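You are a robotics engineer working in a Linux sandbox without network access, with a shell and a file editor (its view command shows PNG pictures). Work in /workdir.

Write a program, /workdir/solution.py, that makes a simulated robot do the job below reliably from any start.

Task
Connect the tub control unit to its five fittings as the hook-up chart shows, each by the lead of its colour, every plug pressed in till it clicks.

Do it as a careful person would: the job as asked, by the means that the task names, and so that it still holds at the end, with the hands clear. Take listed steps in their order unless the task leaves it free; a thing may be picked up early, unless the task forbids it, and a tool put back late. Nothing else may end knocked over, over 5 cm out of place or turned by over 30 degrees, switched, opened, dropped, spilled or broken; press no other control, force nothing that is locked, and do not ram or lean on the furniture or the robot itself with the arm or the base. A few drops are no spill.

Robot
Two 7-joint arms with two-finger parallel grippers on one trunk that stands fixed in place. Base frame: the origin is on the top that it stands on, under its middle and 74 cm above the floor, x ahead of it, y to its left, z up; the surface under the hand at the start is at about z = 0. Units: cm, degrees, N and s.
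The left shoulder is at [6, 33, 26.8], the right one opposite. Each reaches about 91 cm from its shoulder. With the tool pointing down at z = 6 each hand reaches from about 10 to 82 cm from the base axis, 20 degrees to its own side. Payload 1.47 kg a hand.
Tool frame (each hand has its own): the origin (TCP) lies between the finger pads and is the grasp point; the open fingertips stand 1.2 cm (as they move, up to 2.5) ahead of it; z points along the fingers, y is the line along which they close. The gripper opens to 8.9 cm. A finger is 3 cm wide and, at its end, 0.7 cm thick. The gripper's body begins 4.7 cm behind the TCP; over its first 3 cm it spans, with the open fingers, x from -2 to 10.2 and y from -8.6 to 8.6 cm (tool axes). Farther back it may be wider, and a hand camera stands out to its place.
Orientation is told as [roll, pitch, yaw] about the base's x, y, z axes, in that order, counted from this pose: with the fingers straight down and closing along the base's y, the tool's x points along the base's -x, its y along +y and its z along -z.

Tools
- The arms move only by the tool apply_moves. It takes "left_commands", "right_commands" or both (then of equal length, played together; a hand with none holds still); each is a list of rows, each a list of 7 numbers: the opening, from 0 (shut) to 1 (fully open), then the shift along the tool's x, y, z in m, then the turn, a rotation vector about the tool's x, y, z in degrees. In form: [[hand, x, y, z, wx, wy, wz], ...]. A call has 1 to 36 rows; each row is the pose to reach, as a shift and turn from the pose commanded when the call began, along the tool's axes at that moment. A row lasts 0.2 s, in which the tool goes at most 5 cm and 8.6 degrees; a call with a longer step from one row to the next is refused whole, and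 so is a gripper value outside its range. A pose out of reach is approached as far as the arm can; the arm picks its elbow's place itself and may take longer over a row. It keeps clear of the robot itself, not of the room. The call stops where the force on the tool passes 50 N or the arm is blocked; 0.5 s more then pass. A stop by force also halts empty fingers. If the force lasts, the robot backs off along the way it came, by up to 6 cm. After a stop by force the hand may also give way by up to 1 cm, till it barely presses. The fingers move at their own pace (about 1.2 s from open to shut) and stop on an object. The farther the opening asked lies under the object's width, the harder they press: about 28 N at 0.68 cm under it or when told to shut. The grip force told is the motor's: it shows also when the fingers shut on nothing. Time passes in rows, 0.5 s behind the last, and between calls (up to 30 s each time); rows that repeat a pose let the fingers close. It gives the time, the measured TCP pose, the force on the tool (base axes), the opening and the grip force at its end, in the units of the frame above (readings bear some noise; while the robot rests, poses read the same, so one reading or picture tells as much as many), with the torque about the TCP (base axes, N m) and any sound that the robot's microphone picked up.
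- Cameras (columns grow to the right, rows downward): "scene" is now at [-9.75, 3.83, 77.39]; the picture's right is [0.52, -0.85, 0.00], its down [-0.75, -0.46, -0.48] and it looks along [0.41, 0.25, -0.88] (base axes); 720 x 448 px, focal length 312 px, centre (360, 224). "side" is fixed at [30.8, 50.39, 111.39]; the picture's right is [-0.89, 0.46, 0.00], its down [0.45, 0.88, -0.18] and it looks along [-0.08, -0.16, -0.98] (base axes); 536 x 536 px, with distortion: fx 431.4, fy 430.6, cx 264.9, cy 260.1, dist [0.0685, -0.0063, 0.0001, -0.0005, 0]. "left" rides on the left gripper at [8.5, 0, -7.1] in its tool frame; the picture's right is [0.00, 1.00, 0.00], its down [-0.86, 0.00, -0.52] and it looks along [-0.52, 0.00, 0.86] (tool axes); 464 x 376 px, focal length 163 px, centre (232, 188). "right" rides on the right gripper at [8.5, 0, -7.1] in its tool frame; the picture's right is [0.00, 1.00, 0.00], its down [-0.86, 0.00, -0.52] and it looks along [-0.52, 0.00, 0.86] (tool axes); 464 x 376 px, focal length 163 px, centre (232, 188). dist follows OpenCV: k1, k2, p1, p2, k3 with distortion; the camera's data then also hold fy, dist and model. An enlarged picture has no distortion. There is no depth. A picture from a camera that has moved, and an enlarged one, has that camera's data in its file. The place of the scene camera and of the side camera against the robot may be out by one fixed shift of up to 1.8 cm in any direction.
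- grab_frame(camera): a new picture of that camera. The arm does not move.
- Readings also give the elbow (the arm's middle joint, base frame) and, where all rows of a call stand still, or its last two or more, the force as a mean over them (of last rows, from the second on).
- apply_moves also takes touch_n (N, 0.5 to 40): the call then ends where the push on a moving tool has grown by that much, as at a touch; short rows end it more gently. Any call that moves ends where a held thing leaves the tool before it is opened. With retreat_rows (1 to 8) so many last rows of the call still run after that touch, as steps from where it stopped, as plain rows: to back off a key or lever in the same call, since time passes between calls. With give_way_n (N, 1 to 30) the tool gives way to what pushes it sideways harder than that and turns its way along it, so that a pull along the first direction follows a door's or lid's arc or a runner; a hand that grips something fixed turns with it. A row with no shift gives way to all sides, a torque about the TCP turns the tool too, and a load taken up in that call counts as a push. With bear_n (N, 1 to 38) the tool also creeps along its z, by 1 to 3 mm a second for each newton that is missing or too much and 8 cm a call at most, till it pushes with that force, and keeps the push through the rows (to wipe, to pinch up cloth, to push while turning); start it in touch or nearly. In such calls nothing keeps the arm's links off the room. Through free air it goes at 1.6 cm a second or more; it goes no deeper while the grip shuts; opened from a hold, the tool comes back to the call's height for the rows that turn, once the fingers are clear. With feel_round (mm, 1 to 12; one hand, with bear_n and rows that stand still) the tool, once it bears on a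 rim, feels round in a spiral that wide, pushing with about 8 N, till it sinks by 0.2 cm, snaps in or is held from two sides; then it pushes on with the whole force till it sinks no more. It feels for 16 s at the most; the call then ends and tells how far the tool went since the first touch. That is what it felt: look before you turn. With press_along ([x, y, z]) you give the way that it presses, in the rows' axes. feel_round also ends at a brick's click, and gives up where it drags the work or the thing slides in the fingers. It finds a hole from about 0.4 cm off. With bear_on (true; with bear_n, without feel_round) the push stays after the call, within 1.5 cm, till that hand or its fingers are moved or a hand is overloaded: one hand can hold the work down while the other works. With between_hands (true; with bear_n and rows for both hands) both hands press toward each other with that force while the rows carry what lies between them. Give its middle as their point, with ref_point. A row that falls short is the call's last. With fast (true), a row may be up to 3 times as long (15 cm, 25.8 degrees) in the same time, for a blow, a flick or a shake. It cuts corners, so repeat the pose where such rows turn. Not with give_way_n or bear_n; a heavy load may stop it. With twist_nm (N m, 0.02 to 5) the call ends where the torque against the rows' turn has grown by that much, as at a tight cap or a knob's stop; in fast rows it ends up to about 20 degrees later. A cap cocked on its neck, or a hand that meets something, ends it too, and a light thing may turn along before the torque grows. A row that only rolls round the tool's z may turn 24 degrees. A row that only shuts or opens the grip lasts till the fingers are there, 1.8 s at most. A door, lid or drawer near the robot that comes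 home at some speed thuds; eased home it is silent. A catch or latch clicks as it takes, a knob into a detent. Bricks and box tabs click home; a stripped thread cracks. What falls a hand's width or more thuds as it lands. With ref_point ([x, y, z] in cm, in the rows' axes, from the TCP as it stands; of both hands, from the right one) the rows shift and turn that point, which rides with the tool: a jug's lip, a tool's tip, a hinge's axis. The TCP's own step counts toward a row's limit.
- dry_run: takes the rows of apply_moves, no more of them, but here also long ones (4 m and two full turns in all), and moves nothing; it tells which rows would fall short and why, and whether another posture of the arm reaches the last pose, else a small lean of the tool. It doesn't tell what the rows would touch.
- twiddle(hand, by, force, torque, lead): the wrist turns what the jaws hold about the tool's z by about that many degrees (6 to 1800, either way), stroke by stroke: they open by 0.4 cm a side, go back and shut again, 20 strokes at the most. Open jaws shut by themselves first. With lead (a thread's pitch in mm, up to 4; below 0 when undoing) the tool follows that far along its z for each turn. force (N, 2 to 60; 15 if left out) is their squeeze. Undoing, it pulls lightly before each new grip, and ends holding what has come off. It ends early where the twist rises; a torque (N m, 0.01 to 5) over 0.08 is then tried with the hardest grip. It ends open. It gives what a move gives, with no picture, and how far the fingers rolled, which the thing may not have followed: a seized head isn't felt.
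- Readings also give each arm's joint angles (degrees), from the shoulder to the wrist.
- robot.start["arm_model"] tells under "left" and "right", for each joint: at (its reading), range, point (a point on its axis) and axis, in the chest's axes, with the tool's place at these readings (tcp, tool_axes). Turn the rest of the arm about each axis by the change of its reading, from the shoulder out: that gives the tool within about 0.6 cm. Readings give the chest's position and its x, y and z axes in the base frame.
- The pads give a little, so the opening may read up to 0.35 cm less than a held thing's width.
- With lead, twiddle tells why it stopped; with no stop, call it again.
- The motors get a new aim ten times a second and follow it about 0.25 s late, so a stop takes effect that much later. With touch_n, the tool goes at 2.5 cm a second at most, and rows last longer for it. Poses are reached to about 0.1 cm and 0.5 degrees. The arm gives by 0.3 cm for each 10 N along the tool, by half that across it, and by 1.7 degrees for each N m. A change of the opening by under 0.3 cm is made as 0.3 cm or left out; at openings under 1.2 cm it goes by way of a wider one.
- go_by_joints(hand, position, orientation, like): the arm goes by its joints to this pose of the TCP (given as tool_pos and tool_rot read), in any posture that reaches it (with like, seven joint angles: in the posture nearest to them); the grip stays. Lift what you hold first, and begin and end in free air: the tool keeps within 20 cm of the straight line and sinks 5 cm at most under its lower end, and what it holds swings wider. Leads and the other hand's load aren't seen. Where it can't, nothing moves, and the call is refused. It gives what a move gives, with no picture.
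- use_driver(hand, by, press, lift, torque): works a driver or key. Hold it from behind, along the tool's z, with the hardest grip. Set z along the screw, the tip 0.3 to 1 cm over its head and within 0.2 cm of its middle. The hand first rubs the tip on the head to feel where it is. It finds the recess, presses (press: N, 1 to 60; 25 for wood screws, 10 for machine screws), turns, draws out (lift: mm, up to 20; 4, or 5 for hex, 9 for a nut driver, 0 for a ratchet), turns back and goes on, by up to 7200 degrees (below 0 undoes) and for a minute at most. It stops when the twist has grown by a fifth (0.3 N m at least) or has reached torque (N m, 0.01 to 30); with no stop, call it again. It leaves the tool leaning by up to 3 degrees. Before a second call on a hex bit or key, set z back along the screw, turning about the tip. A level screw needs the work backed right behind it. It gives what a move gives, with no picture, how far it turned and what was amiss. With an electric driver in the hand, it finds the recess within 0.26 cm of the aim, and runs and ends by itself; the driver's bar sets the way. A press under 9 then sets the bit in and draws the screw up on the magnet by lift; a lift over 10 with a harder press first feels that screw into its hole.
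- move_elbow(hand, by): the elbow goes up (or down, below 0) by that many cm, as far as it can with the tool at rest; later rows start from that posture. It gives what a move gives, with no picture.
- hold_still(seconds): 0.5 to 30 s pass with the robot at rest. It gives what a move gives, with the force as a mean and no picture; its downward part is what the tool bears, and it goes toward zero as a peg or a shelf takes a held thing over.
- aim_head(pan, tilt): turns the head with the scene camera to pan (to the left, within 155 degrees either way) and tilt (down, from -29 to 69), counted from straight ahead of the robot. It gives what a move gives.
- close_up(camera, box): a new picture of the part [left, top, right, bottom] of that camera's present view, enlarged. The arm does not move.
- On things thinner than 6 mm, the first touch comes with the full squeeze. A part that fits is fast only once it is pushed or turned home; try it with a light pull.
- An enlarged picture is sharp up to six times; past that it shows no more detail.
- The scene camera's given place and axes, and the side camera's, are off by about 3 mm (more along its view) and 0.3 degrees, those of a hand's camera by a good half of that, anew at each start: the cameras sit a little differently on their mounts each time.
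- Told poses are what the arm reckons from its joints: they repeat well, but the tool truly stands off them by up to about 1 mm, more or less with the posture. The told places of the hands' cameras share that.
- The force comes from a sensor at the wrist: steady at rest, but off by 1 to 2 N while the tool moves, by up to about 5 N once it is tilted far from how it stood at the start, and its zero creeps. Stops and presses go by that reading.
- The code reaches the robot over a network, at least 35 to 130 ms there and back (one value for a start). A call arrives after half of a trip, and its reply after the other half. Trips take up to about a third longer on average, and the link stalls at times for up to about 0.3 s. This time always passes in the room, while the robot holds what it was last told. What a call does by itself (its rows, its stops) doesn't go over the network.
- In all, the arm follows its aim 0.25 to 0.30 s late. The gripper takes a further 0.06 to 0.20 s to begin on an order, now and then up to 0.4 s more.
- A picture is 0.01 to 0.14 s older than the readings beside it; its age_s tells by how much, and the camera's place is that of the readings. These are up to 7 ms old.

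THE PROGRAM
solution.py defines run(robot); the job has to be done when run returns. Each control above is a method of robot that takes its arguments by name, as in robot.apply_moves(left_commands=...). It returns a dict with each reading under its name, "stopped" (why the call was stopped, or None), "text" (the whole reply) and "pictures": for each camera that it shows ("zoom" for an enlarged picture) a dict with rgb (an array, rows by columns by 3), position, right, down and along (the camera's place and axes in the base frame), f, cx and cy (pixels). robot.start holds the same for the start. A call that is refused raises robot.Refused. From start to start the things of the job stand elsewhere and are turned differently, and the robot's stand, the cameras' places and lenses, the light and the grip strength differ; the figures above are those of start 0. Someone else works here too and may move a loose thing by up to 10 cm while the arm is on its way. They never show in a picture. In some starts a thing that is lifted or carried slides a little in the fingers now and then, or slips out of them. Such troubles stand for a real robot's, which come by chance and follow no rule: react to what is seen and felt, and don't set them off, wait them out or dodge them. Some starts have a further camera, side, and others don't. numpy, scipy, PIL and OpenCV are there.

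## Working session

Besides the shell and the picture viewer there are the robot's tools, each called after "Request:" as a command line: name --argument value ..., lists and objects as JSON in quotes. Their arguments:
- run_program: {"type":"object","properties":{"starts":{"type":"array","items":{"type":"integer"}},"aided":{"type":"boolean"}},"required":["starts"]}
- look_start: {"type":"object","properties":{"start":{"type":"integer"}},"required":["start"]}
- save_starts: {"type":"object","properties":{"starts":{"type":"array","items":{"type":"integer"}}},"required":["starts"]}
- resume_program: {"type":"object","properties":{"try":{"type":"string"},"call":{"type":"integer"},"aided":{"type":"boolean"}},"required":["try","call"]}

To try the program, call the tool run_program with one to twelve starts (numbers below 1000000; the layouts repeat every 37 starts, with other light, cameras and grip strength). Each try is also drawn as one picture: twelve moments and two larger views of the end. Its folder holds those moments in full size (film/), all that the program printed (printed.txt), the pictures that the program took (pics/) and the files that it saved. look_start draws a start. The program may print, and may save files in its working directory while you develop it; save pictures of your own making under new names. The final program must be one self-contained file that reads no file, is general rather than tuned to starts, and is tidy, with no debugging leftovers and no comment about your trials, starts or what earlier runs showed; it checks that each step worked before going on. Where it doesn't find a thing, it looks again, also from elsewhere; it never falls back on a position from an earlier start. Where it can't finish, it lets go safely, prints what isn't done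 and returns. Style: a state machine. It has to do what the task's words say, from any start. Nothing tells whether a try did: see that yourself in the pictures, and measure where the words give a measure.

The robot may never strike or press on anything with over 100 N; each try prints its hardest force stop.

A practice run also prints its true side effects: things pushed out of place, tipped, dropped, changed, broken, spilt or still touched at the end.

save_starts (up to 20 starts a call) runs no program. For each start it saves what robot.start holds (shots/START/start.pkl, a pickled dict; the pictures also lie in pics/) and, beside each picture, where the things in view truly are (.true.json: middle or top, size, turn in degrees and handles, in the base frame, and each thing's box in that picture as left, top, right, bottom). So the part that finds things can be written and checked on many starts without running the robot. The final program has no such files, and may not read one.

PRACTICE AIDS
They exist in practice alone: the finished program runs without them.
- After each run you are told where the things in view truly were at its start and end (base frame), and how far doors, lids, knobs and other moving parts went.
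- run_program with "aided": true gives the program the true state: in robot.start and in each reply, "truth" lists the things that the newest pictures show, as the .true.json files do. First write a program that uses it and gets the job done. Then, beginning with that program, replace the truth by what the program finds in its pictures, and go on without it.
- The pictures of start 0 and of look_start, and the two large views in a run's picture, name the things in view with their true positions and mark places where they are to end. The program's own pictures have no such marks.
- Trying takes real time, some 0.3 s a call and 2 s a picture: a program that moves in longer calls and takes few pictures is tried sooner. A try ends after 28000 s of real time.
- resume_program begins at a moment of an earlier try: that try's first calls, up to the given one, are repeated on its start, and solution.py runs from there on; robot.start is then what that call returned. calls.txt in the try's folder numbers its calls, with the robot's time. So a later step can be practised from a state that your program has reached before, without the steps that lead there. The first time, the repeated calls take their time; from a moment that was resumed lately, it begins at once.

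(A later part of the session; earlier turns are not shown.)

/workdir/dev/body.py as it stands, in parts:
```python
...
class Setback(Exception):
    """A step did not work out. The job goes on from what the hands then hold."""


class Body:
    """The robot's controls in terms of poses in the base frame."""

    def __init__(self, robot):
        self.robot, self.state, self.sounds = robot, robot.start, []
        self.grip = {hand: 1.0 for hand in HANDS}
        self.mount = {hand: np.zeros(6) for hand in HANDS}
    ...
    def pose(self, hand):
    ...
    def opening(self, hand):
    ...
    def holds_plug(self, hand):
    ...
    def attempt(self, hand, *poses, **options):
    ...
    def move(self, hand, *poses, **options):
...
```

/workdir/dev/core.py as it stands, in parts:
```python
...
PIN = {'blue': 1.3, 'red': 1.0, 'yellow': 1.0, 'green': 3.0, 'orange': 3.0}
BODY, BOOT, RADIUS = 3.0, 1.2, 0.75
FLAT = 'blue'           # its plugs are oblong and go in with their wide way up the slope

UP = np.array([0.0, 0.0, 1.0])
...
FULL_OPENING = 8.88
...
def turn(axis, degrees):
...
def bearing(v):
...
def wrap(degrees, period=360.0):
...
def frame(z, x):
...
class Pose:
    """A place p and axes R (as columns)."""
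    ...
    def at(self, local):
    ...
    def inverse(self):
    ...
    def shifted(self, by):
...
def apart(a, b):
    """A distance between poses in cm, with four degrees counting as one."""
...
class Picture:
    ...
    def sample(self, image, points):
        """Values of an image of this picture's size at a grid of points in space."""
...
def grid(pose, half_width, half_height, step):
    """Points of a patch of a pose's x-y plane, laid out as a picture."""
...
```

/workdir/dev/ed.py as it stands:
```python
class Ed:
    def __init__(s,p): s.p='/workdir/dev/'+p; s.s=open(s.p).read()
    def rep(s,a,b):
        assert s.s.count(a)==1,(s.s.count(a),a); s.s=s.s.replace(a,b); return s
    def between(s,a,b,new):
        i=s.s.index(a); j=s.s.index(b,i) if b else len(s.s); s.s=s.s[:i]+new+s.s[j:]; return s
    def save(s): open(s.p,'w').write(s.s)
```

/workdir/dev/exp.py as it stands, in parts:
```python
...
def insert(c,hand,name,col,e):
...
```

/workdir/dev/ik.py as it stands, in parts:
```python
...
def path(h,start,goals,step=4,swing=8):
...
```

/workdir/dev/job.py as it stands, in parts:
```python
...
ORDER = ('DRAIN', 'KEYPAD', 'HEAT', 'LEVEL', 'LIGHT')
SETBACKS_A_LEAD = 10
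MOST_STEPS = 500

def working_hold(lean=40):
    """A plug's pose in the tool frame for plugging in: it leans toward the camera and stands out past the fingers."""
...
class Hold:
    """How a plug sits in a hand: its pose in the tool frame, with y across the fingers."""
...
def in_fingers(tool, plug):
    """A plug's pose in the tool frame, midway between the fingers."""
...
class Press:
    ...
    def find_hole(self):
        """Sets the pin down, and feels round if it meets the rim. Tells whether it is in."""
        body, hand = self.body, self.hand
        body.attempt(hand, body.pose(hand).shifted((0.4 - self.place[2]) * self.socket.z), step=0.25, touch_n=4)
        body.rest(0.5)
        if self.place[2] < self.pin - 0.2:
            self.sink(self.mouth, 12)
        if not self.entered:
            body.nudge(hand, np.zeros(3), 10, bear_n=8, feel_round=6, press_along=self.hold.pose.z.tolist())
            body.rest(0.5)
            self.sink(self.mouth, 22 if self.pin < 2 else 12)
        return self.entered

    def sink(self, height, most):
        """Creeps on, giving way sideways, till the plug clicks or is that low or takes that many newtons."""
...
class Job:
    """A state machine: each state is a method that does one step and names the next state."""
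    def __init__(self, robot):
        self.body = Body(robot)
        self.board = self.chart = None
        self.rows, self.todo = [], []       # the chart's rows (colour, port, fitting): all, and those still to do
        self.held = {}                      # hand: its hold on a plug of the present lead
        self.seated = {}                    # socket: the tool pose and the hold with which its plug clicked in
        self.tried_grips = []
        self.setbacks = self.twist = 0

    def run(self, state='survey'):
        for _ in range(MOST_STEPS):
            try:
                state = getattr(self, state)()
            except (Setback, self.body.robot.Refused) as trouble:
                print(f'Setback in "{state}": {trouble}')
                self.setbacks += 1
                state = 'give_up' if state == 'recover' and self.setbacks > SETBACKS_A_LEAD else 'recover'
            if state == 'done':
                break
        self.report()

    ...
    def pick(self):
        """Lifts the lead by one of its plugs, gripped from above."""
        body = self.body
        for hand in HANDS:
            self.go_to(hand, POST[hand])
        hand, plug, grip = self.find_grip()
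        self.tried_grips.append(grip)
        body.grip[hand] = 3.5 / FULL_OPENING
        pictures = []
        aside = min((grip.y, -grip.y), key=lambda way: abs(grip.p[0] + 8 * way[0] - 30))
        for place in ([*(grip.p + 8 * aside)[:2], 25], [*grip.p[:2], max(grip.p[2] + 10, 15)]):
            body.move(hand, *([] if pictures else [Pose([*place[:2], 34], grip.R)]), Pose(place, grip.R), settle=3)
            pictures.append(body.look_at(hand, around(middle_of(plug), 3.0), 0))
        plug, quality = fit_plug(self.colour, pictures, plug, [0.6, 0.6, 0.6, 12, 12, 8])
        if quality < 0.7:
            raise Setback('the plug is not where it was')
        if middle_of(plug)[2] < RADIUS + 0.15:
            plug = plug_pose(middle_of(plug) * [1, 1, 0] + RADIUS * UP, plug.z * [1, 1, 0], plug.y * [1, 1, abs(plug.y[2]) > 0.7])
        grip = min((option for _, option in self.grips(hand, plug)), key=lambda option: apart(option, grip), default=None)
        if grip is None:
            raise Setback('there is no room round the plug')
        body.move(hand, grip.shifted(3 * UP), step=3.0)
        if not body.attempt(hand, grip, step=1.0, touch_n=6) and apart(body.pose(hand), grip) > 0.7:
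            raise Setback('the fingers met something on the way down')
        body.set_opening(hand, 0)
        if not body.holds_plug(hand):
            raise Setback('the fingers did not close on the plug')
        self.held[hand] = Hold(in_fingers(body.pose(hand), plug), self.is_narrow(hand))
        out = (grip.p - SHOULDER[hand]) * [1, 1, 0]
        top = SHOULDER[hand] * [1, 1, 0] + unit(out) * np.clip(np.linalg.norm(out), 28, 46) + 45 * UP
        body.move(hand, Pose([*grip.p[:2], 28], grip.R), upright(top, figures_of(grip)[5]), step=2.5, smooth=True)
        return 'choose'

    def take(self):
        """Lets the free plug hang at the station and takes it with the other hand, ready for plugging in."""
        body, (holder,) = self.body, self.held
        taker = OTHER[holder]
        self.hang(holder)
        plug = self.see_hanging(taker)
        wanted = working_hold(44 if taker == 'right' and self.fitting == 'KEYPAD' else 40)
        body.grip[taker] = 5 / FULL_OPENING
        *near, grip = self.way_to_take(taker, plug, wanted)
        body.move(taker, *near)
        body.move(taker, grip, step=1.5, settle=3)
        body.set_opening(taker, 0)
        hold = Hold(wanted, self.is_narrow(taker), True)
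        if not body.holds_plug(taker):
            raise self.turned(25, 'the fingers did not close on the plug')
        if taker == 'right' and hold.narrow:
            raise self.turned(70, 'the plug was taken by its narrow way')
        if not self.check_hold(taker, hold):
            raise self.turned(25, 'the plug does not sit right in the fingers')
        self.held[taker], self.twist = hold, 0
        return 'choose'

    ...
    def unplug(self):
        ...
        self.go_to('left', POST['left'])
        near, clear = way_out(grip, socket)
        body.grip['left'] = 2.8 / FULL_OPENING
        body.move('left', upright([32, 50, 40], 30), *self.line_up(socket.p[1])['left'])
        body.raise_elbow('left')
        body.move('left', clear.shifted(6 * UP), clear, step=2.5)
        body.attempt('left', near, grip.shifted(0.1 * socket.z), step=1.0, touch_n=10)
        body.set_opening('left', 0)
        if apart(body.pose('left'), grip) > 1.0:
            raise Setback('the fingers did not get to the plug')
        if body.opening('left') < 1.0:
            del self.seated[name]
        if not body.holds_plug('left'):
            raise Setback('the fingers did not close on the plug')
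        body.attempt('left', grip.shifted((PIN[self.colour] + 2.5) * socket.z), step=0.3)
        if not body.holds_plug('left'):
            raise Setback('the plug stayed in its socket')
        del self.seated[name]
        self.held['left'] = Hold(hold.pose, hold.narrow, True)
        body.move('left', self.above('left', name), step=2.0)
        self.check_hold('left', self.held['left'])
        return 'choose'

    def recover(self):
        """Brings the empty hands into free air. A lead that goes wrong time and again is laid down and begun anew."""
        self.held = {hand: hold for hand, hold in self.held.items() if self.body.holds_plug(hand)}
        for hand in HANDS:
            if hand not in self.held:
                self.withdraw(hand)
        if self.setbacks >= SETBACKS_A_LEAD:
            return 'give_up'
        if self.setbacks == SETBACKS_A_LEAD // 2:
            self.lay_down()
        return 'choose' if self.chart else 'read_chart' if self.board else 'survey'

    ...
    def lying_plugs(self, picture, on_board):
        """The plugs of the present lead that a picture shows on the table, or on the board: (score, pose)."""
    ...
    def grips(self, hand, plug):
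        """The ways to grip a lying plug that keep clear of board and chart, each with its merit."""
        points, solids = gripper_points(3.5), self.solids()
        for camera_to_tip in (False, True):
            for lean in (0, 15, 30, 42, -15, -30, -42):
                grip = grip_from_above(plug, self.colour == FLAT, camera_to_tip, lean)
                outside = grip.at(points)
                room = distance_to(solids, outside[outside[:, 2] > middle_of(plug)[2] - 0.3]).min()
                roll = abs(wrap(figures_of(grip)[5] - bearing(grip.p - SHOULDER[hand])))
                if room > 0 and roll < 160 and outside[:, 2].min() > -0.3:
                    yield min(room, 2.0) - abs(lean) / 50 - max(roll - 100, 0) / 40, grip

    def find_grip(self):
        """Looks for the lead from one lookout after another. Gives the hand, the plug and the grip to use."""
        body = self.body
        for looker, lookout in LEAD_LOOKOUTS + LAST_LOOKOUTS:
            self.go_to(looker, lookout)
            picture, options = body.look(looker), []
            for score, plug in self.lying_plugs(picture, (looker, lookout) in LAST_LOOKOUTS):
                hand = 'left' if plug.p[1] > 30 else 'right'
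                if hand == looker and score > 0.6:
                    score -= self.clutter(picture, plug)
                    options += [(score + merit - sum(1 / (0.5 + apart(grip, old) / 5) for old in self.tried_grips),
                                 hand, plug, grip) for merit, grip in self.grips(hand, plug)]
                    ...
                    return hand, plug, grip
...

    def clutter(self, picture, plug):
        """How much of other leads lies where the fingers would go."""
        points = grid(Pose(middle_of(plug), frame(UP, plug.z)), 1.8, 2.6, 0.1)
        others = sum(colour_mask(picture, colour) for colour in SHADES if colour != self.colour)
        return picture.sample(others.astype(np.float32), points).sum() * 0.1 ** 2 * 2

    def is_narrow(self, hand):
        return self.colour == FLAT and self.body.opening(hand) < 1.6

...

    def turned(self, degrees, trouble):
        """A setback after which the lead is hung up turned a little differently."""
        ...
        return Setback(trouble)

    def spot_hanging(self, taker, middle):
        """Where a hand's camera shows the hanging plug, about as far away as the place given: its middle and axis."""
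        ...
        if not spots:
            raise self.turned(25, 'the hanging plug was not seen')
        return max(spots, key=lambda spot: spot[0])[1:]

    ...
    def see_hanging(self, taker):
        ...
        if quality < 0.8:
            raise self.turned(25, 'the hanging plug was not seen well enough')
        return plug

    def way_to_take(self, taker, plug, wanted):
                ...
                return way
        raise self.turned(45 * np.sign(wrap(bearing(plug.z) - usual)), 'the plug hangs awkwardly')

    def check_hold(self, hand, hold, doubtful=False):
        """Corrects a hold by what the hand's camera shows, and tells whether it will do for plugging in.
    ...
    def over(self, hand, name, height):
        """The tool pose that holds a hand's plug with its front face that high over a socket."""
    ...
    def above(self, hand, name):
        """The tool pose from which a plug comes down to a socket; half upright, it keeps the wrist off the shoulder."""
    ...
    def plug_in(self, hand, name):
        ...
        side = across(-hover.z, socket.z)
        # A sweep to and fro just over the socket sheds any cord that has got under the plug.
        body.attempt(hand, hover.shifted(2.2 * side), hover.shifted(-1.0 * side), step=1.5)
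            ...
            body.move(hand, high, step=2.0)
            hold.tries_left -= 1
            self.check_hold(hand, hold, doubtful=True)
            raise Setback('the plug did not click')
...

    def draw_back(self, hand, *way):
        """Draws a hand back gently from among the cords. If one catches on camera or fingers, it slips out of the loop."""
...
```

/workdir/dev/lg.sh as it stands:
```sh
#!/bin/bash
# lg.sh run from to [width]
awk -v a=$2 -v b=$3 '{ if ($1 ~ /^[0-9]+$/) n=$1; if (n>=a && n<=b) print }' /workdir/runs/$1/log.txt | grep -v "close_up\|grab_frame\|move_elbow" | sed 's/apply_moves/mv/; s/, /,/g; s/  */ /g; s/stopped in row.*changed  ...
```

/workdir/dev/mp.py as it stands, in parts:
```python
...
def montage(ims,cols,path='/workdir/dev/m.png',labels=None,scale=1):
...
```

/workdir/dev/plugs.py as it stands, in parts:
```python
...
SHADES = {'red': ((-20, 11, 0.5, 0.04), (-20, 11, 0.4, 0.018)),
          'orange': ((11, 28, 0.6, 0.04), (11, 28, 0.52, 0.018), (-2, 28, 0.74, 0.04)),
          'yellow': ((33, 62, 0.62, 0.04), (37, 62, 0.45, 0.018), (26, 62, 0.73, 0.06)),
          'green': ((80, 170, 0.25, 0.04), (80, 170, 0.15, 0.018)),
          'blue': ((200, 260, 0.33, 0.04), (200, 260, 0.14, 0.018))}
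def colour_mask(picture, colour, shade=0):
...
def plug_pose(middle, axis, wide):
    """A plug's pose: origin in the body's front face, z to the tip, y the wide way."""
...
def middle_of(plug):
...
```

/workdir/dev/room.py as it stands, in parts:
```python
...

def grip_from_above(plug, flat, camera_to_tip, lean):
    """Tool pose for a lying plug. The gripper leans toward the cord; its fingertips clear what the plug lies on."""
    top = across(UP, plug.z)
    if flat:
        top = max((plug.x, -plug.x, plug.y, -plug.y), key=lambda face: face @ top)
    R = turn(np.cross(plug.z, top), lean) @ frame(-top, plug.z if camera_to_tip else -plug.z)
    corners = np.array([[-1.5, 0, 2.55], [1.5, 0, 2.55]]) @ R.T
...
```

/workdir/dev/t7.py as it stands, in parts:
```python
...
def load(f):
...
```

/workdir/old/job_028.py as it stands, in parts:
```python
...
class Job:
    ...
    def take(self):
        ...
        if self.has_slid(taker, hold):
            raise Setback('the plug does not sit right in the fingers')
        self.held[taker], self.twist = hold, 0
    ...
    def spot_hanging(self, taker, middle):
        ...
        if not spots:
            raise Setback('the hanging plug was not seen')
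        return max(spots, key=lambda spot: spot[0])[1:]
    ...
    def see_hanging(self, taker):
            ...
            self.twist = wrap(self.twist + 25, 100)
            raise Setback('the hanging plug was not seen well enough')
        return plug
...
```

View /workdir/dev/m.png

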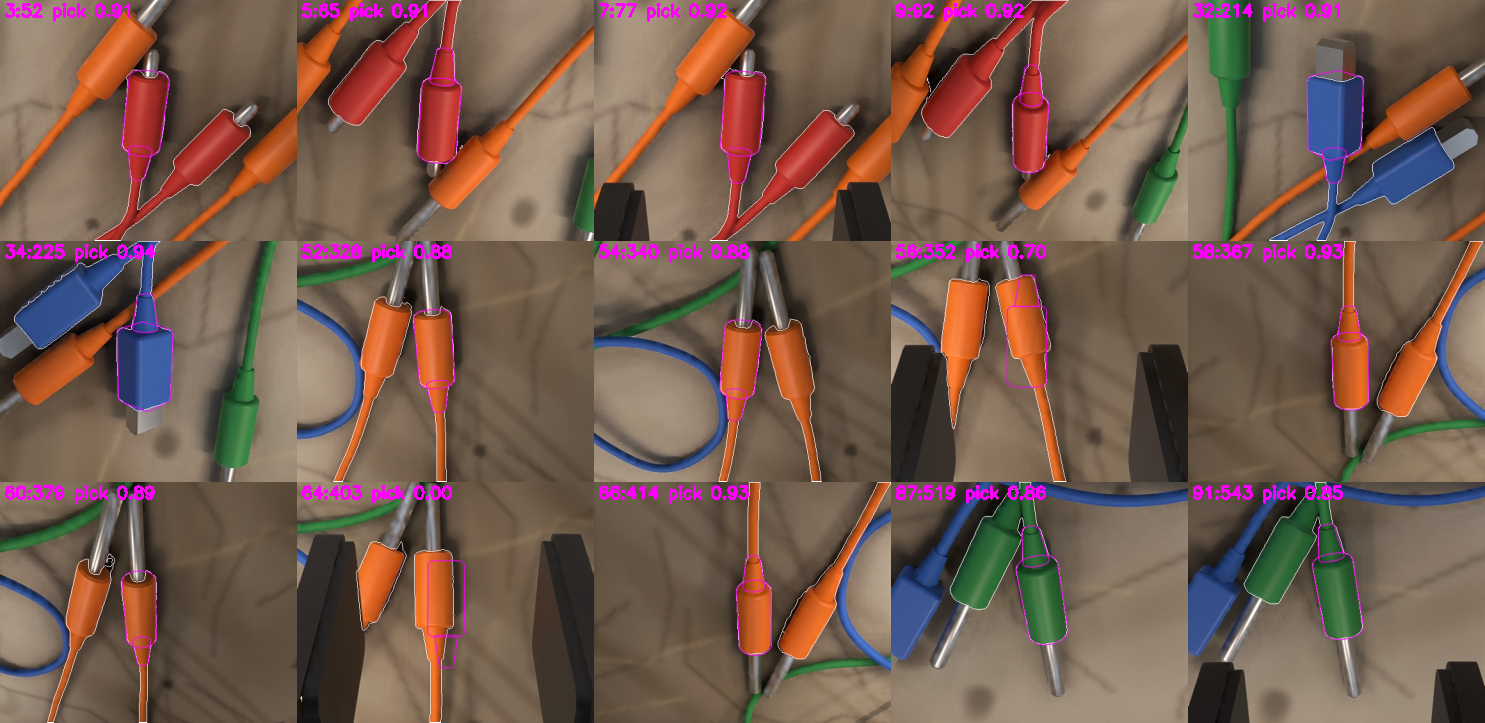

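```bash
cd /workdir; dev/lg.sh 030_start35 226 331 215 | grep -v "check_hold\|hold_still\|go_by" | awk '/see_hanging/{ if (++k%3!=1 && 0) next } {print}' | cut -c1-200 | head -64
```

```text
 # [226 t425 r1699] take blue
227 mv t431.4 | l n28 p[34.17,18.2,52.05] F[-0.5,-0.2,-0.2] w1.50 q[-15,-23,24,87,16,113,-6] 
228 mv t437.9 | l n30 p[39.7,-2.19,43.05] F[0.3,0.4,0.6] w1.47 q[-61,-29,90,77,12,98,77] 
229 mv t440.7 | r n11 p[45.44,-10.15,27.7] F[-0.6,1.2,0.3] w8.86 q[8,23,13,83,19,107,38] 
239 mv t451.9 | r n16 p[34.07,-13.51,33.94] F[-0.4,0.5,-0.2] w8.86 q[1,-29,6,132,42,87,72] 
 # fit 50 see_hanging blue q0.91 mid [37.07 -6.68 24.58] ax [ 0.44 -0.26 -0.86] wide 53 d [ 0.1 0.45 -1.16] [ 11. -20. -9.] TRUE-mine [-0.05 -0.08 0.06] yaw 55.0 tilt 30 (mine 31)
 # fit 52 see_hanging blue q0.91 mid [37.07 -6.68 24.58] ax [ 0.44 -0.26 -0.86] wide 53 d [ 0.32 0.33 -1.16] [ 5. -22. -40.] TRUE-mine [-0.05 -0.08 0.06] yaw 55.0 tilt 30 (mine 31)
 # fit 54 see_hanging blue q0.87 mid [37.06 -6.68 24.58] ax [ 0.44 -0.26 -0.86] wide 57 d [-0.14 0.44 -1.16] [ 17. -15. 16.] TRUE-mine [-0.04 -0.08 0.07] yaw 55.0 tilt 30 (mine 31)
244 dry_run right hand would fall short: row 5 (row 5: the arm would meet the other arm; short by 2.8 cm and 0.0 degrees; no clear posture reaches the last pose from here; it does with the tool turned
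 # SETBACK the plug hangs awkwardly
 # [244 t452 r1815] recover blue
 # [244 t452 r1815] take blue
246 mv t456.4 | r n2 p[37.98,-34.99,36.03] F[0.1,-0.0,-0.2] w8.86 q[-3,-30,0,123,0,87,17] 
247 mv t461.0 | l n20 p[35.05,-0.26,42.94] F[-0.1,0.6,0.3] w1.50 q[-68,-37,85,69,23,117,113] 
248 mv t463.8 | r n11 p[45.41,-10.2,27.56] F[-0.5,1.2,0.3] w8.86 q[8,23,12,83,19,107,38] 
253 mv t468.5 | r n16 p[34.64,-11.5,33.55] F[-0.4,0.4,-0.2] w8.86 q[3,-28,7,132,43,84,74] 
 # fit 56 see_hanging blue q0.89 mid [36.23 -5.2 24.07] ax [ 0.48 0.13 -0.87] wide 100 d [-0.64 -0.23 -1.2 ] [ 1. -0. -8.] TRUE-mine [-0.01 -0.12 0.03] yaw 99.0 tilt 30 (mine 30)
 # fit 58 see_hanging blue q0.87 mid [36.19 -5.16 24.02] ax [ 0.45 0.15 -0.88] wide 29 d [-0.61 0.1 -1.17] [ 1. 1. 36.] TRUE-mine [-0.17 0.01 -0.01] yaw 99.0 tilt 30 (mine 28)
 # fit 60 see_hanging blue q0.87 mid [36.14 -5.14 24.02] ax [ 0.45 0.15 -0.88] wide 110 d [-0.41 -0.4 -1.2 ] [-1. 2. 8.] TRUE-mine [-0.07 -0.2 0.02] yaw 99.0 tilt 30 (mine 28)
258 dry_run every row is in reach
259 mv t472.6 | r n9 p[36.1,-10.0,25.46] F[0.1,-0.1,-0.7] w4.97 q[10,-39,9,160,74,50,38] 
260 mv t474.4 | r n6 p[35.47,-6.05,25.64] F[-0.1,-0.2,-0.5] w4.97 q[13,-37,15,159,80,45,41] 
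261 mv t476.2 | r n2 p[35.47,-6.05,25.64] F[-0.1,-0.3,-0.6] w1.47 q[13,-37,15,159,80,45,41] 
 # SETBACK the plug was taken by its narrow way
 # [261 t476 r1889] recover blue
262 mv t477.6 | r n2 p[35.47,-6.05,25.64] F[-0.1,-0.3,-0.6] w3.46 q[13,-37,15,159,80,45,40] 
 # [262 t478 r1893] take blue
264 mv t481.8 | r n2 p[38.03,-35.05,35.97] F[0.2,0.3,-0.0] w8.86 q[-4,-30,0,123,0,87,16] 
265 mv t488.0 | l n28 p[41.69,-5.78,42.96] F[0.1,0.1,0.1] w1.50 q[-57,-22,93,82,8,84,49] 
266 mv t490.8 | r n11 p[45.31,-10.16,27.71] F[-0.6,1.3,0.3] w8.86 q[7,22,13,83,19,107,38] 
271 mv t495.4 | r n16 p[33.57,-15.04,33.49] F[-0.5,0.4,-0.2] w8.86 q[-1,-30,5,134,41,88,70] 
 # fit 62 see_hanging blue q0.90 mid [36.87 -7.98 23.43] ax [ 0.23 -0.45 -0.86] wide 27 d [ 0.19 0.09 -0.39] [ 6. -30. -19.] TRUE-mine [-0.04 -0.03 0.13] yaw 22.0 tilt 30 (mine 30)
 # fit 64 see_hanging blue q0.90 mid [36.87 -7.97 23.43] ax [ 0.23 -0.45 -0.86] wide -55 d [ 0.22 -0.03 -0.38] [-22. -21. 33.] TRUE-mine [-0.04 0.05 0.13] yaw 22.0 tilt 30 (mine 30)
 # fit 66 see_hanging blue q0.90 mid [36.87 -7.98 23.43] ax [ 0.23 -0.45 -0.86] wide 27 d [ 0.12 0.17 -0.39] [ 13. -27. 11.] TRUE-mine [-0.04 -0.03 0.13] yaw 22.0 tilt 30 (mine 30)
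276 dry_run right hand would fall short: row 3,4 (row 3: the arm would meet the other arm; short by 3.8 cm and 0.0 degrees; no clear posture reaches the last pose from here; it does with the tool turn
 # SETBACK the plug hangs awkwardly
 # [276 t495 r1940] recover blue
 # [276 t495 r1940] take blue
278 mv t499.6 | r n2 p[38.03,-35.03,35.96] F[0.2,0.2,-0.2] w8.86 q[-3,-30,0,123,0,87,16] 
279 mv t506.8 | l n33 p[32.13,-0.78,43.0] F[-0.8,0.3,-0.1] w1.50 q[-72,-39,85,65,30,127,138] 
280 mv t509.6 | r n11 p[45.36,-10.12,27.72] F[-0.4,1.3,0.4] w8.86 q[8,22,13,83,19,107,38] 
285 mv t514.3 | r n16 p[34.72,-11.69,33.78] F[-0.5,0.6,-0.1] w8.86 q[2,-27,7,132,43,85,74] 
 # fit 68 see_hanging blue q0.74 mid [35.55 -4.85 23.1 ] ax [ 0.45 0.3 -0.84] wide 105 d [-0.1 -0.22 -0.32] [-9. -1. 14.] TRUE-mine [0.09 0.04 0.02] yaw 125.0 tilt 30 (mine 33)
 # fit 70 see_hanging blue q0.74 mid [35.56 -4.86 23.1 ] ax [ 0.45 0.29 -0.85] wide 103 d [-0.19 -0.17 -0.31] [ -8. 1. -10.] TRUE-mine [0.09 0.04 0.02] yaw 125.0 tilt 30 (mine 32)
 # fit 72 see_hanging blue q0.82 mid [35.41 -4.77 23.07] ax [ 0.38 0.33 -0.87] wide 127 d [ 0.05 -0.08 -0.35] [-11. -3. 17.] TRUE-mine [-0.02 -0.08 0.04] yaw 125.0 tilt 30 (mine 30)
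290 dry_run every row is in reach
291 mv t518.2 | r n10 p[37.41,-9.07,24.45] F[-0.2,0.8,-0.4] w4.97 q[9,-17,2,143,60,70,21] 
292 mv t520.0 | r n6 p[35.1,-5.91,24.62] F[-0.4,0.6,-0.2] w4.97 q[12,-20,6,146,64,66,23] 
293 mv t521.8 | r n2 p[35.1,-5.91,24.62] F[-0.3,0.5,-0.2] w1.50 q[12,-20,6,146,64,66,23] 
 # SETBACK the plug was taken by its narrow way
 # [293 t522 r2004] recover blue
294 mv t523.6 | r n2 p[35.1,-5.91,24.62] F[-0.3,0.5,-0.2] w3.46 q[12,-20,6,146,64,66,23] 
296 mv t527.6 | r n2 p[38.0,-35.03,36.01] F[0.3,0.3,-0.2] w8.89 q[-4,-30,0,123,0,87,16] 
297 mv t533.8 | l n28 p[40.58,-3.15,42.99] F[0.2,0.6,0.4] w1.50 q[-61,-27,92,78,11,94,69] 
298 mv t551.5 | l n20 p[28.59,-13.69,5.18] F[-0.6,0.0,0.6] w1.47 q[-62,-41,122,114,45,51,70] TOUCH
299 mv t552.9 | l n2 p[28.59,-13.69,5.18] F[-0.6,0.0,0.4] w3.46 q[-62,-41,122,114,45,51,70] 
300 mv t563.8 | l n19 p[28.62,-13.62,30.0] F[-0.6,-0.0,0.1] w3.46 q[-50,-25,100,95,24,81,82] 
 # [300 t564 r2110] pick blue
302 mv t568.4 | l n2 p[32.0,62.04,35.95] F[-0.9,-0.0,-0.4] w8.86 q[-47,-17,-1,113,0,84,42] 
306 dry_run every row is in reach
307 mv t576.2 | r n19 p[30.88,-7.38,24.96] F[0.5,0.4,-0.3] w3.46 q[33,-23,12,136,5,67,54] 
309 mv t578.3 | r n7 p[29.15,-15.25,15.08] F[0.2,0.1,-0.4] w3.46 q[30,-30,7,158,4,52,46] 
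 # fit 74 pick blue q0.82 mid [ 28.72 -15. 0.28] ax [ 0.99 -0.12 -0.13] wide 83 d [ 0.47 0.09 -0.45] [-5. 7. -0.] TRUE-mine [-0.67 -0.05 0.26] yaw 125.0 tilt 90 (mine 83)
311 mv t580.4 | r n6 p[28.64,-15.02,5.65] F[0.4,0.4,-0.4] w3.46 q[31,-14,9,165,4,29,42] 
```

```bash
cd /workdir; cat dev/t7.py; dev/lg.sh 030_start2 35 75 150 | grep -v "# fit" | head -50; ls runs/030_start2/pics | grep -E "^0[4-6].*(left|right).png" | tr '\n' ' '; python3 - <<'E'
import pickle
L=pickle.load(open('/workdir/dev/layouts.pkl','rb'))
print([t for t in L[2] if 'chart' in t['name']])
E
```

```text
import sys,pickle,glob,json,time,re
sys.path.insert(0,'/workdir/dev')
from job import *
from PIL import Image
def load(f):
    d=json.load(open(f)); d['rgb']=np.array(Image.open(f[:-4]+'png').convert('RGB')); return d
if __name__=='__main__':
  for r in sorted(glob.glob('/workdir/runs/029_start*')):
    ck=pickle.load(open(sorted(glob.glob(r+'/ck/*.pkl'))[-1],'rb')); J=Job.__new__(Job); J.__dict__.update(ck['job'])
    todo=sorted(J.rows,key=lambda r:ORDER.index(r[2])); k=0; out=[]
    for f in sorted(glob.glob(r+'/pics/*_left.json')+glob.glob(r+'/pics/*_right.json')):
        hand=f.split('_')[-1][:-5]; d=json.load(open(f))
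        if np.linalg.norm(np.array(d['position'])-POST[hand].at(LENS))>1.5: continue
        p=Picture(load(f),ck['body']['mount'][hand]); J.todo=todo[k:]
        if not J.todo: break
        t=time.time(); S=J.lying_plugs(p)
        out.append('%s%s:'%(J.colour[0],hand[0])+','.join('%.2f%s'%(s,'' if middle_of(pl)[2]<0.8 else 'B%s'%middle_of(pl).round()) for s,pl in S))
        k+=any(s>0.6 and (pl.p[1]>30)==(hand=='left') for s,pl in S)
    print(r[-7:],' '.join(out),'%.1fs'%(time.time()-t))
35 mv t52.6 | l n29 p[42.38,61.01,44.93] F[0.0,-0.0,-0.4] w1.48 q[-35,1,-2,79,0,100,37] 
 # [35 t53 r159] take red
36 mv t58.8 | l n28 p[34.97,31.99,54.05] F[-0.0,0.4,-0.3] w1.48 q[-24,-36,12,98,11,102,-10] 
 # FAULT: slip left
37 mv t60.6 | l n2 p[34.97,31.99,54.05] F[-0.0,0.4,0.0] w4.03 q[-24,-36,12,98,11,102,-10] heard: thud,thud,thud
38 hold_still t62.7 
39 mv t64.5 | l n2 p[34.97,31.99,54.05] F[-0.1,0.4,0.1] w0.00 q[-24,-36,12,98,11,102,-10] 
 # SETBACK slipped (made)
 # [39 t64 r213] recover red
40 mv t66.3 | l n2 p[34.97,31.99,54.04] F[-0.1,0.4,0.1] w3.47 q[-24,-36,12,98,11,102,-10] 
 # [40 t66 r216] pick red
41 go_by_joints t68.9 | l n0 p[31.99,62.0,36.03] F[0.1,-0.1,0.2] w3.47 q[-47,-17,0,113,0,84,42] 
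42 mv t71.6 | l n2 p[31.99,62.0,36.02] F[0.1,0.0,0.2] w8.87 q[-47,-17,0,113,0,84,42] 
45 go_by_joints t74.2 | l n0 p[50.05,51.94,35.97] F[-0.1,0.2,0.1] w8.87 q[-28,1,5,94,0,85,67] 
47 go_by_joints t77.0 | l n0 p[32.12,61.94,36.04] F[-0.4,0.0,0.1] w8.87 q[-46,-17,-1,112,0,84,42] 
48 go_by_joints t78.6 | r n0 p[48.1,8.01,34.96] F[0.2,0.3,-0.1] w8.87 q[42,25,3,63,-1,92,-45] 
50 go_by_joints t80.9 | r n0 p[31.94,2.0,36.01] F[0.0,0.1,0.1] w8.87 q[45,-8,8,104,1,84,-37] 
51 go_by_joints t82.9 | r n0 p[22.08,13.93,35.98] F[0.2,0.3,0.0] w8.87 q[69,4,2,91,0,85,-19] 
53 go_by_joints t85.6 | r n0 p[31.94,2.09,36.01] F[0.3,0.2,0.1] w8.87 q[48,-8,5,104,1,84,-37] 
54 go_by_joints t87.0 | r n0 p[37.93,-22.03,36.01] F[0.3,0.1,0.2] w8.87 q[19,-27,0,121,0,86,-71] 
56 go_by_joints t89.9 | r n0 p[32.08,1.84,36.06] F[0.1,0.2,0.1] w8.87 q[47,-8,6,104,1,84,-38] 
57 go_by_joints t91.3 | l n0 p[12.02,65.94,36.03] F[-0.1,0.0,0.2] w8.87 q[-77,-28,-2,121,-1,86,11] 
59 go_by_joints t94.2 | l n0 p[31.89,61.95,36.0] F[-0.1,-0.1,0.0] w8.87 q[-47,-17,-1,113,0,84,42] 
60 go_by_joints t96.3 | l n0 p[28.04,42.03,38.0] F[-0.3,0.0,0.2] w8.87 q[-24,-45,1,129,1,96,67] 
62 go_by_joints t98.7 | l n0 p[32.02,61.92,35.97] F[-0.1,-0.2,0.1] w8.87 q[-47,-17,-1,113,0,84,42] 
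63 go_by_joints t99.9 | r n0 p[26.01,20.94,36.02] F[0.0,0.7,0.4] w8.87 q[67,8,0,90,6,69,-24] 
65 go_by_joints t102.2 | r n0 p[32.03,2.09,36.0] F[0.3,0.3,0.3] w8.87 q[47,-8,6,104,1,84,-37] 
 # SETBACK no red plug was found within reach
 # [65 t102 r288] recover red
 # [65 t102 r288] pick red
68 go_by_joints t105.5 | l n0 p[49.96,52.1,35.97] F[0.2,-0.1,0.2] w8.87 q[-28,1,4,95,0,85,67] 
70 go_by_joints t108.3 | l n0 p[32.14,61.98,36.03] F[0.2,0.3,0.1] w8.87 q[-46,-17,-1,112,0,84,42] 
71 go_by_joints t109.9 | r n0 p[48.0,8.06,34.94] F[0.0,0.2,0.1] w8.87 q[42,25,3,64,-1,91,-45] 
73 go_by_joints t113.0 | r n0 p[32.06,2.02,36.08] F[0.1,0.0,0.3] w8.87 q[45,-8,7,104,1,84,-38] 
74 go_by_joints t115.0 | r n0 p[22.08,13.95,36.05] F[0.2,-0.1,0.3] w8.87 q[70,4,1,90,0,86,-19] 
054_left.png 055_right.png 057_left.png 061_right.png 065_right.png 068_right.png [{'name': 'hook-up chart', 'centre': [57.8, 30.8, 13.4], 'size': [42.0, 18.0, 26.8], 'yaw': -103.0, 'tilt': 0, 'foot_top_z': [0.0, 26.8]}]
```

```bash
cd /workdir; ls runs/030_start2/pics | grep -E "png" | sed -n 28,50p | tr '\n' ' '; cat > dev/t8.py <<'E'
import sys; sys.path.insert(0,'/workdir/dev')
from t7 import *
from mp import montage
from dbg import *
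r='/workdir/runs/030_start2'
ck=pickle.load(open(r+'/ck/40.pkl','rb')); J=Job.__new__(Job); J.__dict__.update(ck['job'])
fs=sorted(glob.glob(r+'/pics/*_left.json')+glob.glob(r+'/pics/*_right.json')); ims=[]
for f in fs[4:13]:
    hand=f.split('_')[-1][:-5]; p=Picture(load(f),ck['body']['mount'][hand]); ims.append(p.rgb)
    for ob in (False,True):
        S=J.lying_plugs(p,ob)
        print(f[-14:],p.pose.p,ob,[(round(s,2),middle_of(pl).round(1),round(bearing(pl.z)),[len(list(J.grips(h,pl))) for h in HANDS]) for s,pl in S])
montage(ims,3)
E
python3 dev/t8.py
```

```text
068_right.png 072_left.png 076_left.png 079_right.png 082_left.png 083_right.png 085_left.png 089_right.png 093_right.png 096_right.png 100_left.png 103_left.png 107_right.png 109_left.png 110_right.png 112_left.png 116_right.png 119_right.png 123_right.png 126_left.png 130_left.png 133_right.png 136_left.png /030_left.json [31.97 70.35 43.26] False [(np.float32(0.98), array([46.2, 64.2,  0.8]), -108, [12, 7]), (np.float32(0.98), array([39.6, 65.8,  0.8]), -108, [12, 7])]
/030_left.json [31.97 70.35 43.26] True []
/054_left.json [31.97 70.38 43.24] False []
/054_left.json [31.97 70.38 43.24] True []
055_right.json [31.98 10.46 42.97] False []
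055_right.json [31.98 10.46 42.97] True []
/057_left.json [50.04 60.33 43.2 ] False [(np.float32(0.96), array([40.4, 40.5,  0.8]), 96, [0, 0]), (np.float32(0.93), array([50.5, 38.4,  0.8]), 84, [0, 0])]
/057_left.json [50.04 60.33 43.2 ] True []
061_right.json [48.07 16.5  41.92] False [(np.float32(0.6), array([44.3, 24.1,  0.8]), -156, [0, 0]), (np.float32(0.59), array([46.1, 24.9,  0.8]), 24, [0, 0])]
061_right.json [48.07 16.5  41.92] True []
065_right.json [22.08 22.4  42.96] False [(np.float32(0.63), array([49.7, 31.7,  0.8]), -96, [0, 0])]
065_right.json [22.08 22.4  42.96] True []
068_right.json [ 37.94 -13.56  43.  ] False []
068_right.json [ 37.94 -13.56  43.  ] True []
/072_left.json [11.97 74.34 43.23] False []
/072_left.json [11.97 74.34 43.23] True []
/076_left.json [28.01 50.4  45.23] False [(np.float32(0.88), array([51. , 38.8,  0.8]), 72, [0, 0]), (np.float32(0.56), array([50.2, 37.2,  0.8]), -120, [0, 0])]
/076_left.json [28.01 50.4  45.23] True []
```

View /workdir/dev/m.png

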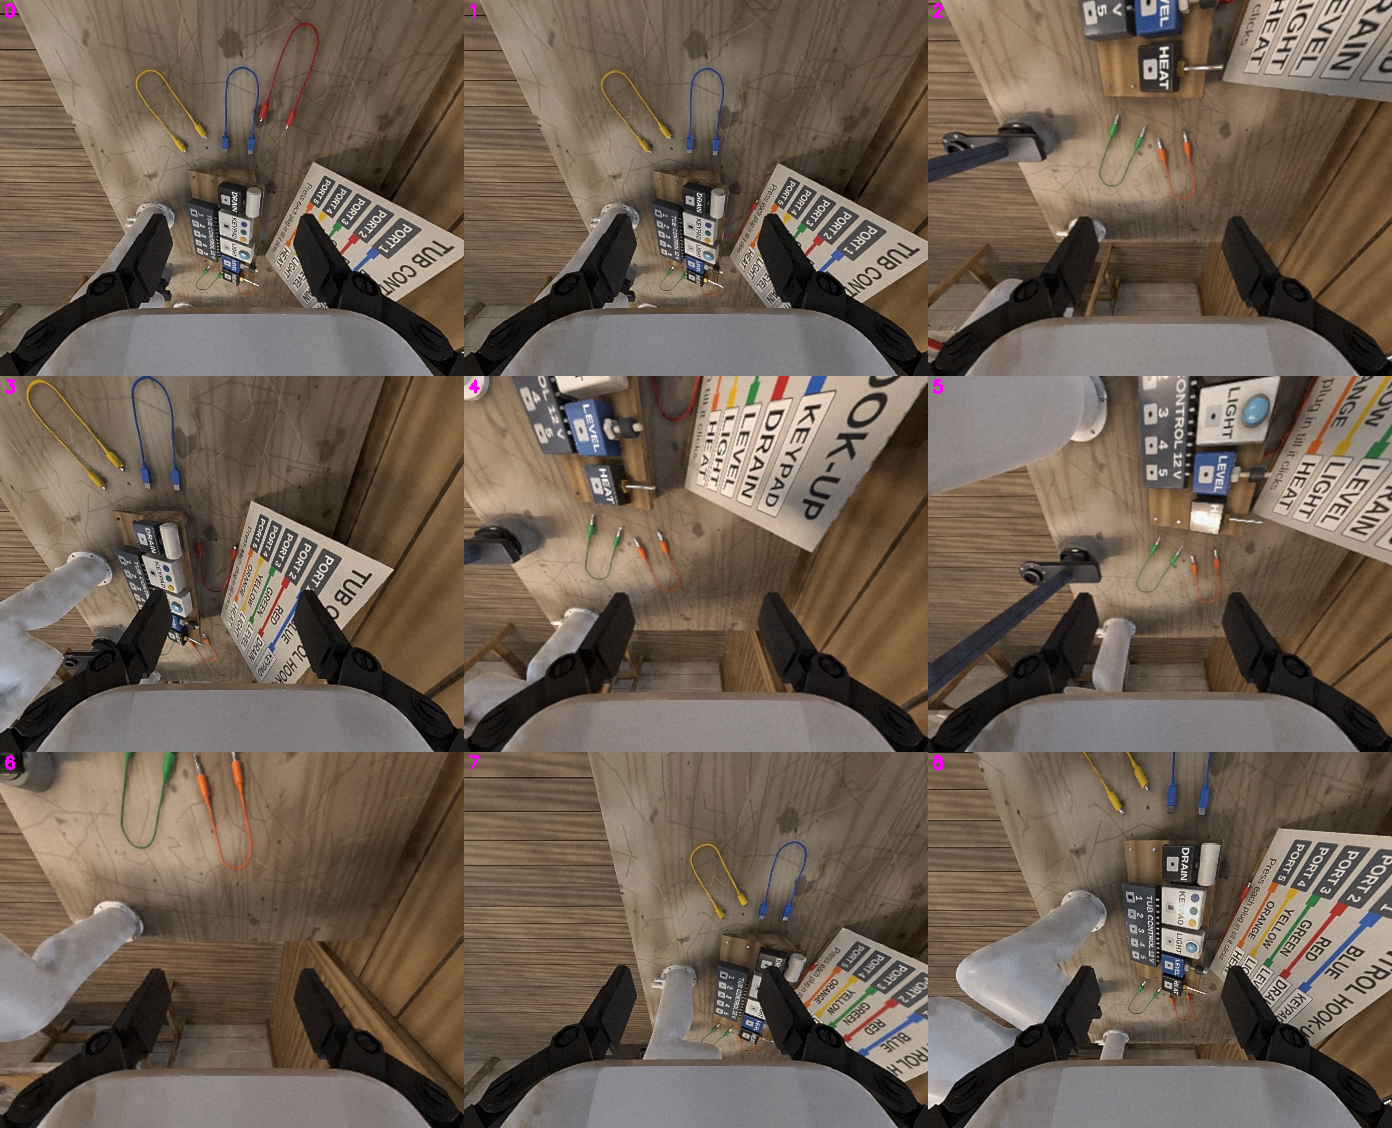

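```bash
cd /workdir; mkdir -p old/c7a; cp dev/{core,plugs,chart,room,body,job}.py old/c7a/; cat > /tmp/e.py <<'E'
import sys; sys.path.insert(0,'/workdir/dev')
from ed import Ed
Ed('body.py').rep('''    """A step did not work out. The job goes on from what the hands then hold."""
''','''    """A step did not work out. The job goes on from what the hands then hold.

    If a hanging plug could not be taken, its lead is hung up anew, turned by twist.
    """

    def __init__(self, trouble, twist=25):
        super().__init__(trouble)
        self.twist = twist
''').save()
Ed('room.py').rep('''def grip_from_above(plug, flat, camera_to_tip, lean):''','''def grip_from_above(plug, camera_to_tip, lean):''').rep('''    if flat:
        top = max((plug.x, -plug.x, plug.y, -plug.y), key=lambda face: face @ top)
''','').save()
e=Ed('job.py')
e.rep('SETBACKS_A_LEAD = 10\n','SETBACKS_A_LEAD = 15\nSETBACKS_A_LIFT = 5\n').rep('MOST_STEPS = 500','MOST_STEPS = 600')
e.rep('''            self.sink(self.mouth, 22 if self.pin < 2 else 12)
''','''            if self.pin < LONG:     # a long pin that is pressed on the rim turns the plug in the fingers
                self.sink(self.mouth, 22)
''')
e.rep('''        self.tried_grips = []
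        self.setbacks = self.twist = 0
''','''        self.tried_grips, self.missed = [], set()
        self.setbacks = self.twist = 0
''')
e.rep('''                self.setbacks += 1
''','''                self.setbacks += 1
                if state == 'take':
                    self.twist = wrap(self.twist + getattr(trouble, 'twist', 25), 150)
''')
e.rep('''        self.tried_grips.append(grip)
        body.grip[hand] = 3.5 / FULL_OPENING
''','''        # From the second try on the fingers hug the plug, to get down between it and whatever lies beside it.
        body.grip[hand] = (3.5 if not self.tried_grips else 2.2 if self.colour == FLAT else 2.0) / FULL_OPENING
        self.tried_grips.append(grip)
''')
e.rep('''        if middle_of(plug)[2] < RADIUS + 0.15:
            plug = plug_pose(middle_of(plug) * [1, 1, 0] + RADIUS * UP, plug.z * [1, 1, 0], plug.y * [1, 1, abs(plug.y[2]) > 0.7])
''','''        if middle_of(plug)[2] < RADIUS + 0.7:
            plug = plug_pose(middle_of(plug) * [1, 1, 0] + RADIUS * UP, plug.z * [1, 1, 0], np.cross(UP, plug.z))
''')
e.rep('''        wanted = working_hold(44 if taker == 'right' and self.fitting == 'KEYPAD' else 40)
''','''        # A little more lean keeps the gripper off the bowed cord of a long plug, and lets the right arm reach the keypad.
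        wanted = working_hold(44 if PIN[self.colour] > LONG or (taker, self.fitting) == ('right', 'KEYPAD') else 40)
''')
e.rep("raise self.turned(25, 'the fingers did not close on the plug')","raise Setback('the fingers did not close on the plug')")
e.rep("raise self.turned(70, 'the plug was taken by its narrow way')","raise Setback('the plug was taken by its narrow way', twist=70)")
e.rep("raise self.turned(25, 'the plug does not sit right in the fingers')","raise Setback('the plug does not sit right in the fingers')")
e.rep("raise self.turned(25, 'the hanging plug was not seen')","raise Setback('the hanging plug was not seen')")
e.rep("raise self.turned(25, 'the hanging plug was not seen well enough')","raise Setback('the hanging plug was not seen well enough')")
e.rep("raise self.turned(45 * np.sign(wrap(bearing(plug.z) - usual)), 'the plug hangs awkwardly')","raise Setback('the plug hangs awkwardly', twist=45 * np.sign(wrap(bearing(plug.z) - usual)))")
e.between("    def turned(self","    def spot_hanging","")
e.rep('''        if apart(body.pose('left'), grip) > 1.0:
            raise Setback('the fingers did not get to the plug')
        if body.opening('left') < 1.0:
            del self.seated[name]
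        if not body.holds_plug('left'):
            raise Setback('the fingers did not close on the plug')
        body.attempt('left', grip.shifted((PIN[self.colour] + 2.5) * socket.z), step=0.3)
        if not body.holds_plug('left'):
            raise Setback('the plug stayed in its socket')
        del self.seated[name]
        self.held['left'] = Hold(hold.pose, hold.narrow, True)
        body.move('left', self.above('left', name), step=2.0)
        self.check_hold('left', self.held['left'])
        return 'choose'
''','''        tool = body.pose('left')
        if body.opening('left') < 1.0 and apart(tool, grip) < 1.0:
            del self.seated[name]
        if not body.holds_plug('left'):
            raise Setback('the fingers did not close on the plug')
        body.attempt('left', tool.shifted((PIN[self.colour] + 2.5) * socket.z), step=0.3)
        if not body.holds_plug('left'):
            raise Setback('the plug stayed in its socket')
        del self.seated[name]
        self.held['left'] = Hold(in_fingers(tool, grip * hold.pose), hold.narrow)
        body.move('left', self.above('left', name), step=2.0)
        return 'choose'
''')
e.rep("if self.setbacks == SETBACKS_A_LEAD // 2:","if self.setbacks % SETBACKS_A_LIFT == 0:")
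e.rep("grip_from_above(plug, self.colour == FLAT, camera_to_tip, lean)","grip_from_above(plug, camera_to_tip, lean)")
e.between("    def clutter(self","    def is_narrow",'''    def clutter(self, picture, plug):
        """How much of any lead lies where the fingers would go, in square cm."""
        beside = Pose(middle_of(plug), frame(UP, plug.z))
        points = np.concatenate([grid(beside.shifted(side * beside.y), 1.8, 0.6, 0.1) for side in (-1.8, 1.8)])
        leads = np.max([colour_mask(picture, colour) for colour in SHADES], 0)
        return picture.sample(leads.astype(np.float32), points).sum() * 0.1 ** 2

''')
e.rep("score -= self.clutter(picture, plug)","score -= self.clutter(picture, plug)")
e.rep('''        # A sweep to and fro just over''','''        if name in self.missed:
            self.rake(hand, name)
        # A sweep to and fro just over''')
e.rep('''            hold.tries_left -= 1
''','''            self.missed.add(name)
            hold.tries_left -= 1
''')
e.rep('''    def draw_back(self''','''    def rake(self, hand, name):
        """Draws the pin down the slope across a socket, just clear of its face, to take away a cord that lies there."""
        socket, low = self.socket(name), self.over(hand, name, PIN[self.colour] + 0.15)
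        start = low.shifted(2.5 * socket.y)
        end = Pose(socket.at([0, -5, 0]), turn(socket.x, -10) @ socket.R) * socket.inverse() * low
        self.body.attempt(hand, start.shifted(2 * socket.z), start, end, step=1.0, touch_n=6)
        self.body.move(hand, self.body.pose(hand).shifted(5 * socket.z), self.above(hand, name), step=2.0)

    def draw_back(self''')
e.save()
Ed('core.py').rep("BODY, BOOT, RADIUS = 3.0, 1.2, 0.75\n","LONG = 2.0              # a pin that is longer counts as a long one\nBODY, BOOT, RADIUS = 3.0, 1.2, 0.75\n").save()
E
python3 /tmp/e.py; grep -n "turned(" dev/*.py | head; cat dev/ik.py | head -40; timeout 500 python3 dev/mock.py 1 rb 2>&1 | tail -5
```

```text
import sys,pickle
sys.path.insert(0,'/workdir/dev')
from plugs import *
from lib import Kin
from dbg import *
M=pickle.load(open('/workdir/shots/0/start.pkl','rb'))['arm_model']
K={h:Kin(M[h]) for h in HANDS}
def fk(h,q):
    p,R,P,A=K[h].fk(np.array(q,float)); return Pose(p,R)
def jac(h,q):
    a,B,P,A=K[h].fk(q); return a,B,np.r_[np.cross(A,a-P).T/100,A.T],P
def path(h,start,goals,step=4,swing=8):
    tr=[figures_of(start)]
    for g in goals:
        s=tr[-1]; leg=figures_toward(h,s,g)-s
        n=int(np.ceil(max(np.linalg.norm(leg[:3])/step,(np.linalg.norm(leg[3:5])+abs(leg[5]))/swing,.5)))
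        tr+=[s+leg*k/n for k in range(1,n+1)]
    return [pose_of(f) for f in tr[1:]]
def track(h,q,poses,W=np.ones(7),pref=None,gain=0,sub=1):
    q=np.array(q,float); Q=[]
    for T in poses:
        for it in range(8):
            a,B,J,P=jac(h,q)
            e=np.r_[(T.p-a)/100,Rotation.from_matrix(T.R@B.T).as_rotvec()]
            Ji=(W[:,None]*J.T)@np.linalg.inv((J*W)@J.T+1e-5*np.eye(6))
            dq=np.degrees(Ji@e)
            if pref is not None and it<2: dq+=gain*(np.eye(7)-Ji@J)@(pref-q)
            q=q+dq
        Q.append(q.copy())
    return np.array(Q)
if __name__=='__main__':
    from exp import WORK
    R=lambda p,s: tool_for(np.array(p,float),-UP,heading(s),WORK['right'])
    cases=[('right',[25,-16,13,93,4,103,72],lambda T:[T.shifted([0,-4,-5]),R([36,-12,27],-85)],[66,-52,-56,152,29,49,-95]),
      ('right',[66,-52,-56,152,29,49,-95],lambda T:[R([34,15,27],-70),R([27,18,20],-70),R([26,18,18],-70)],[154,-44,-89,135,62,10,-121]),
      ('right',[122,-44,-114,100,15,95,-120],lambda T:[fk('right',[31,-39,-54,158,40,61,-119])],[31,-39,-54,158,40,61,-119]),
      ('right',[54,-32,-50,127,40,84,-102],lambda T:[fk('right',[25,-16,13,93,4,103,72])],[25,-16,13,93,4,103,72]),
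      ('left',[-50,-36,72,120,71,77,84],lambda T:[fk('left',[-106,-36,115,76,57,112,47])],[-106,-36,115,76,57,112,47]),
      ('left',[-57,13,3,137,16,47,25],lambda T:[Pose([*T.p[:2],45],T.R),upright([34,55,54],30,15),upright([35,15,54],-30,15),fk('left',[-22,-8,65,84,14,86,-26])],[-22,-8,65,84,14,86,-26])]
    for h,q,g,res in cases:
     joints l [32. 62. 36.] [-48. -17.  -0. 113.  -0.  84.  42.] 0.0
     joints r [32.  2. 36.] [ 53.  -8.   0. 104.   0.  84. -37.] 0.0
Not done: the orange lead from port 5 to HEAT.
Not done: the green lead from port 3 to LEVEL.
Not done: the yellow lead from port 4 to LIGHT.
```

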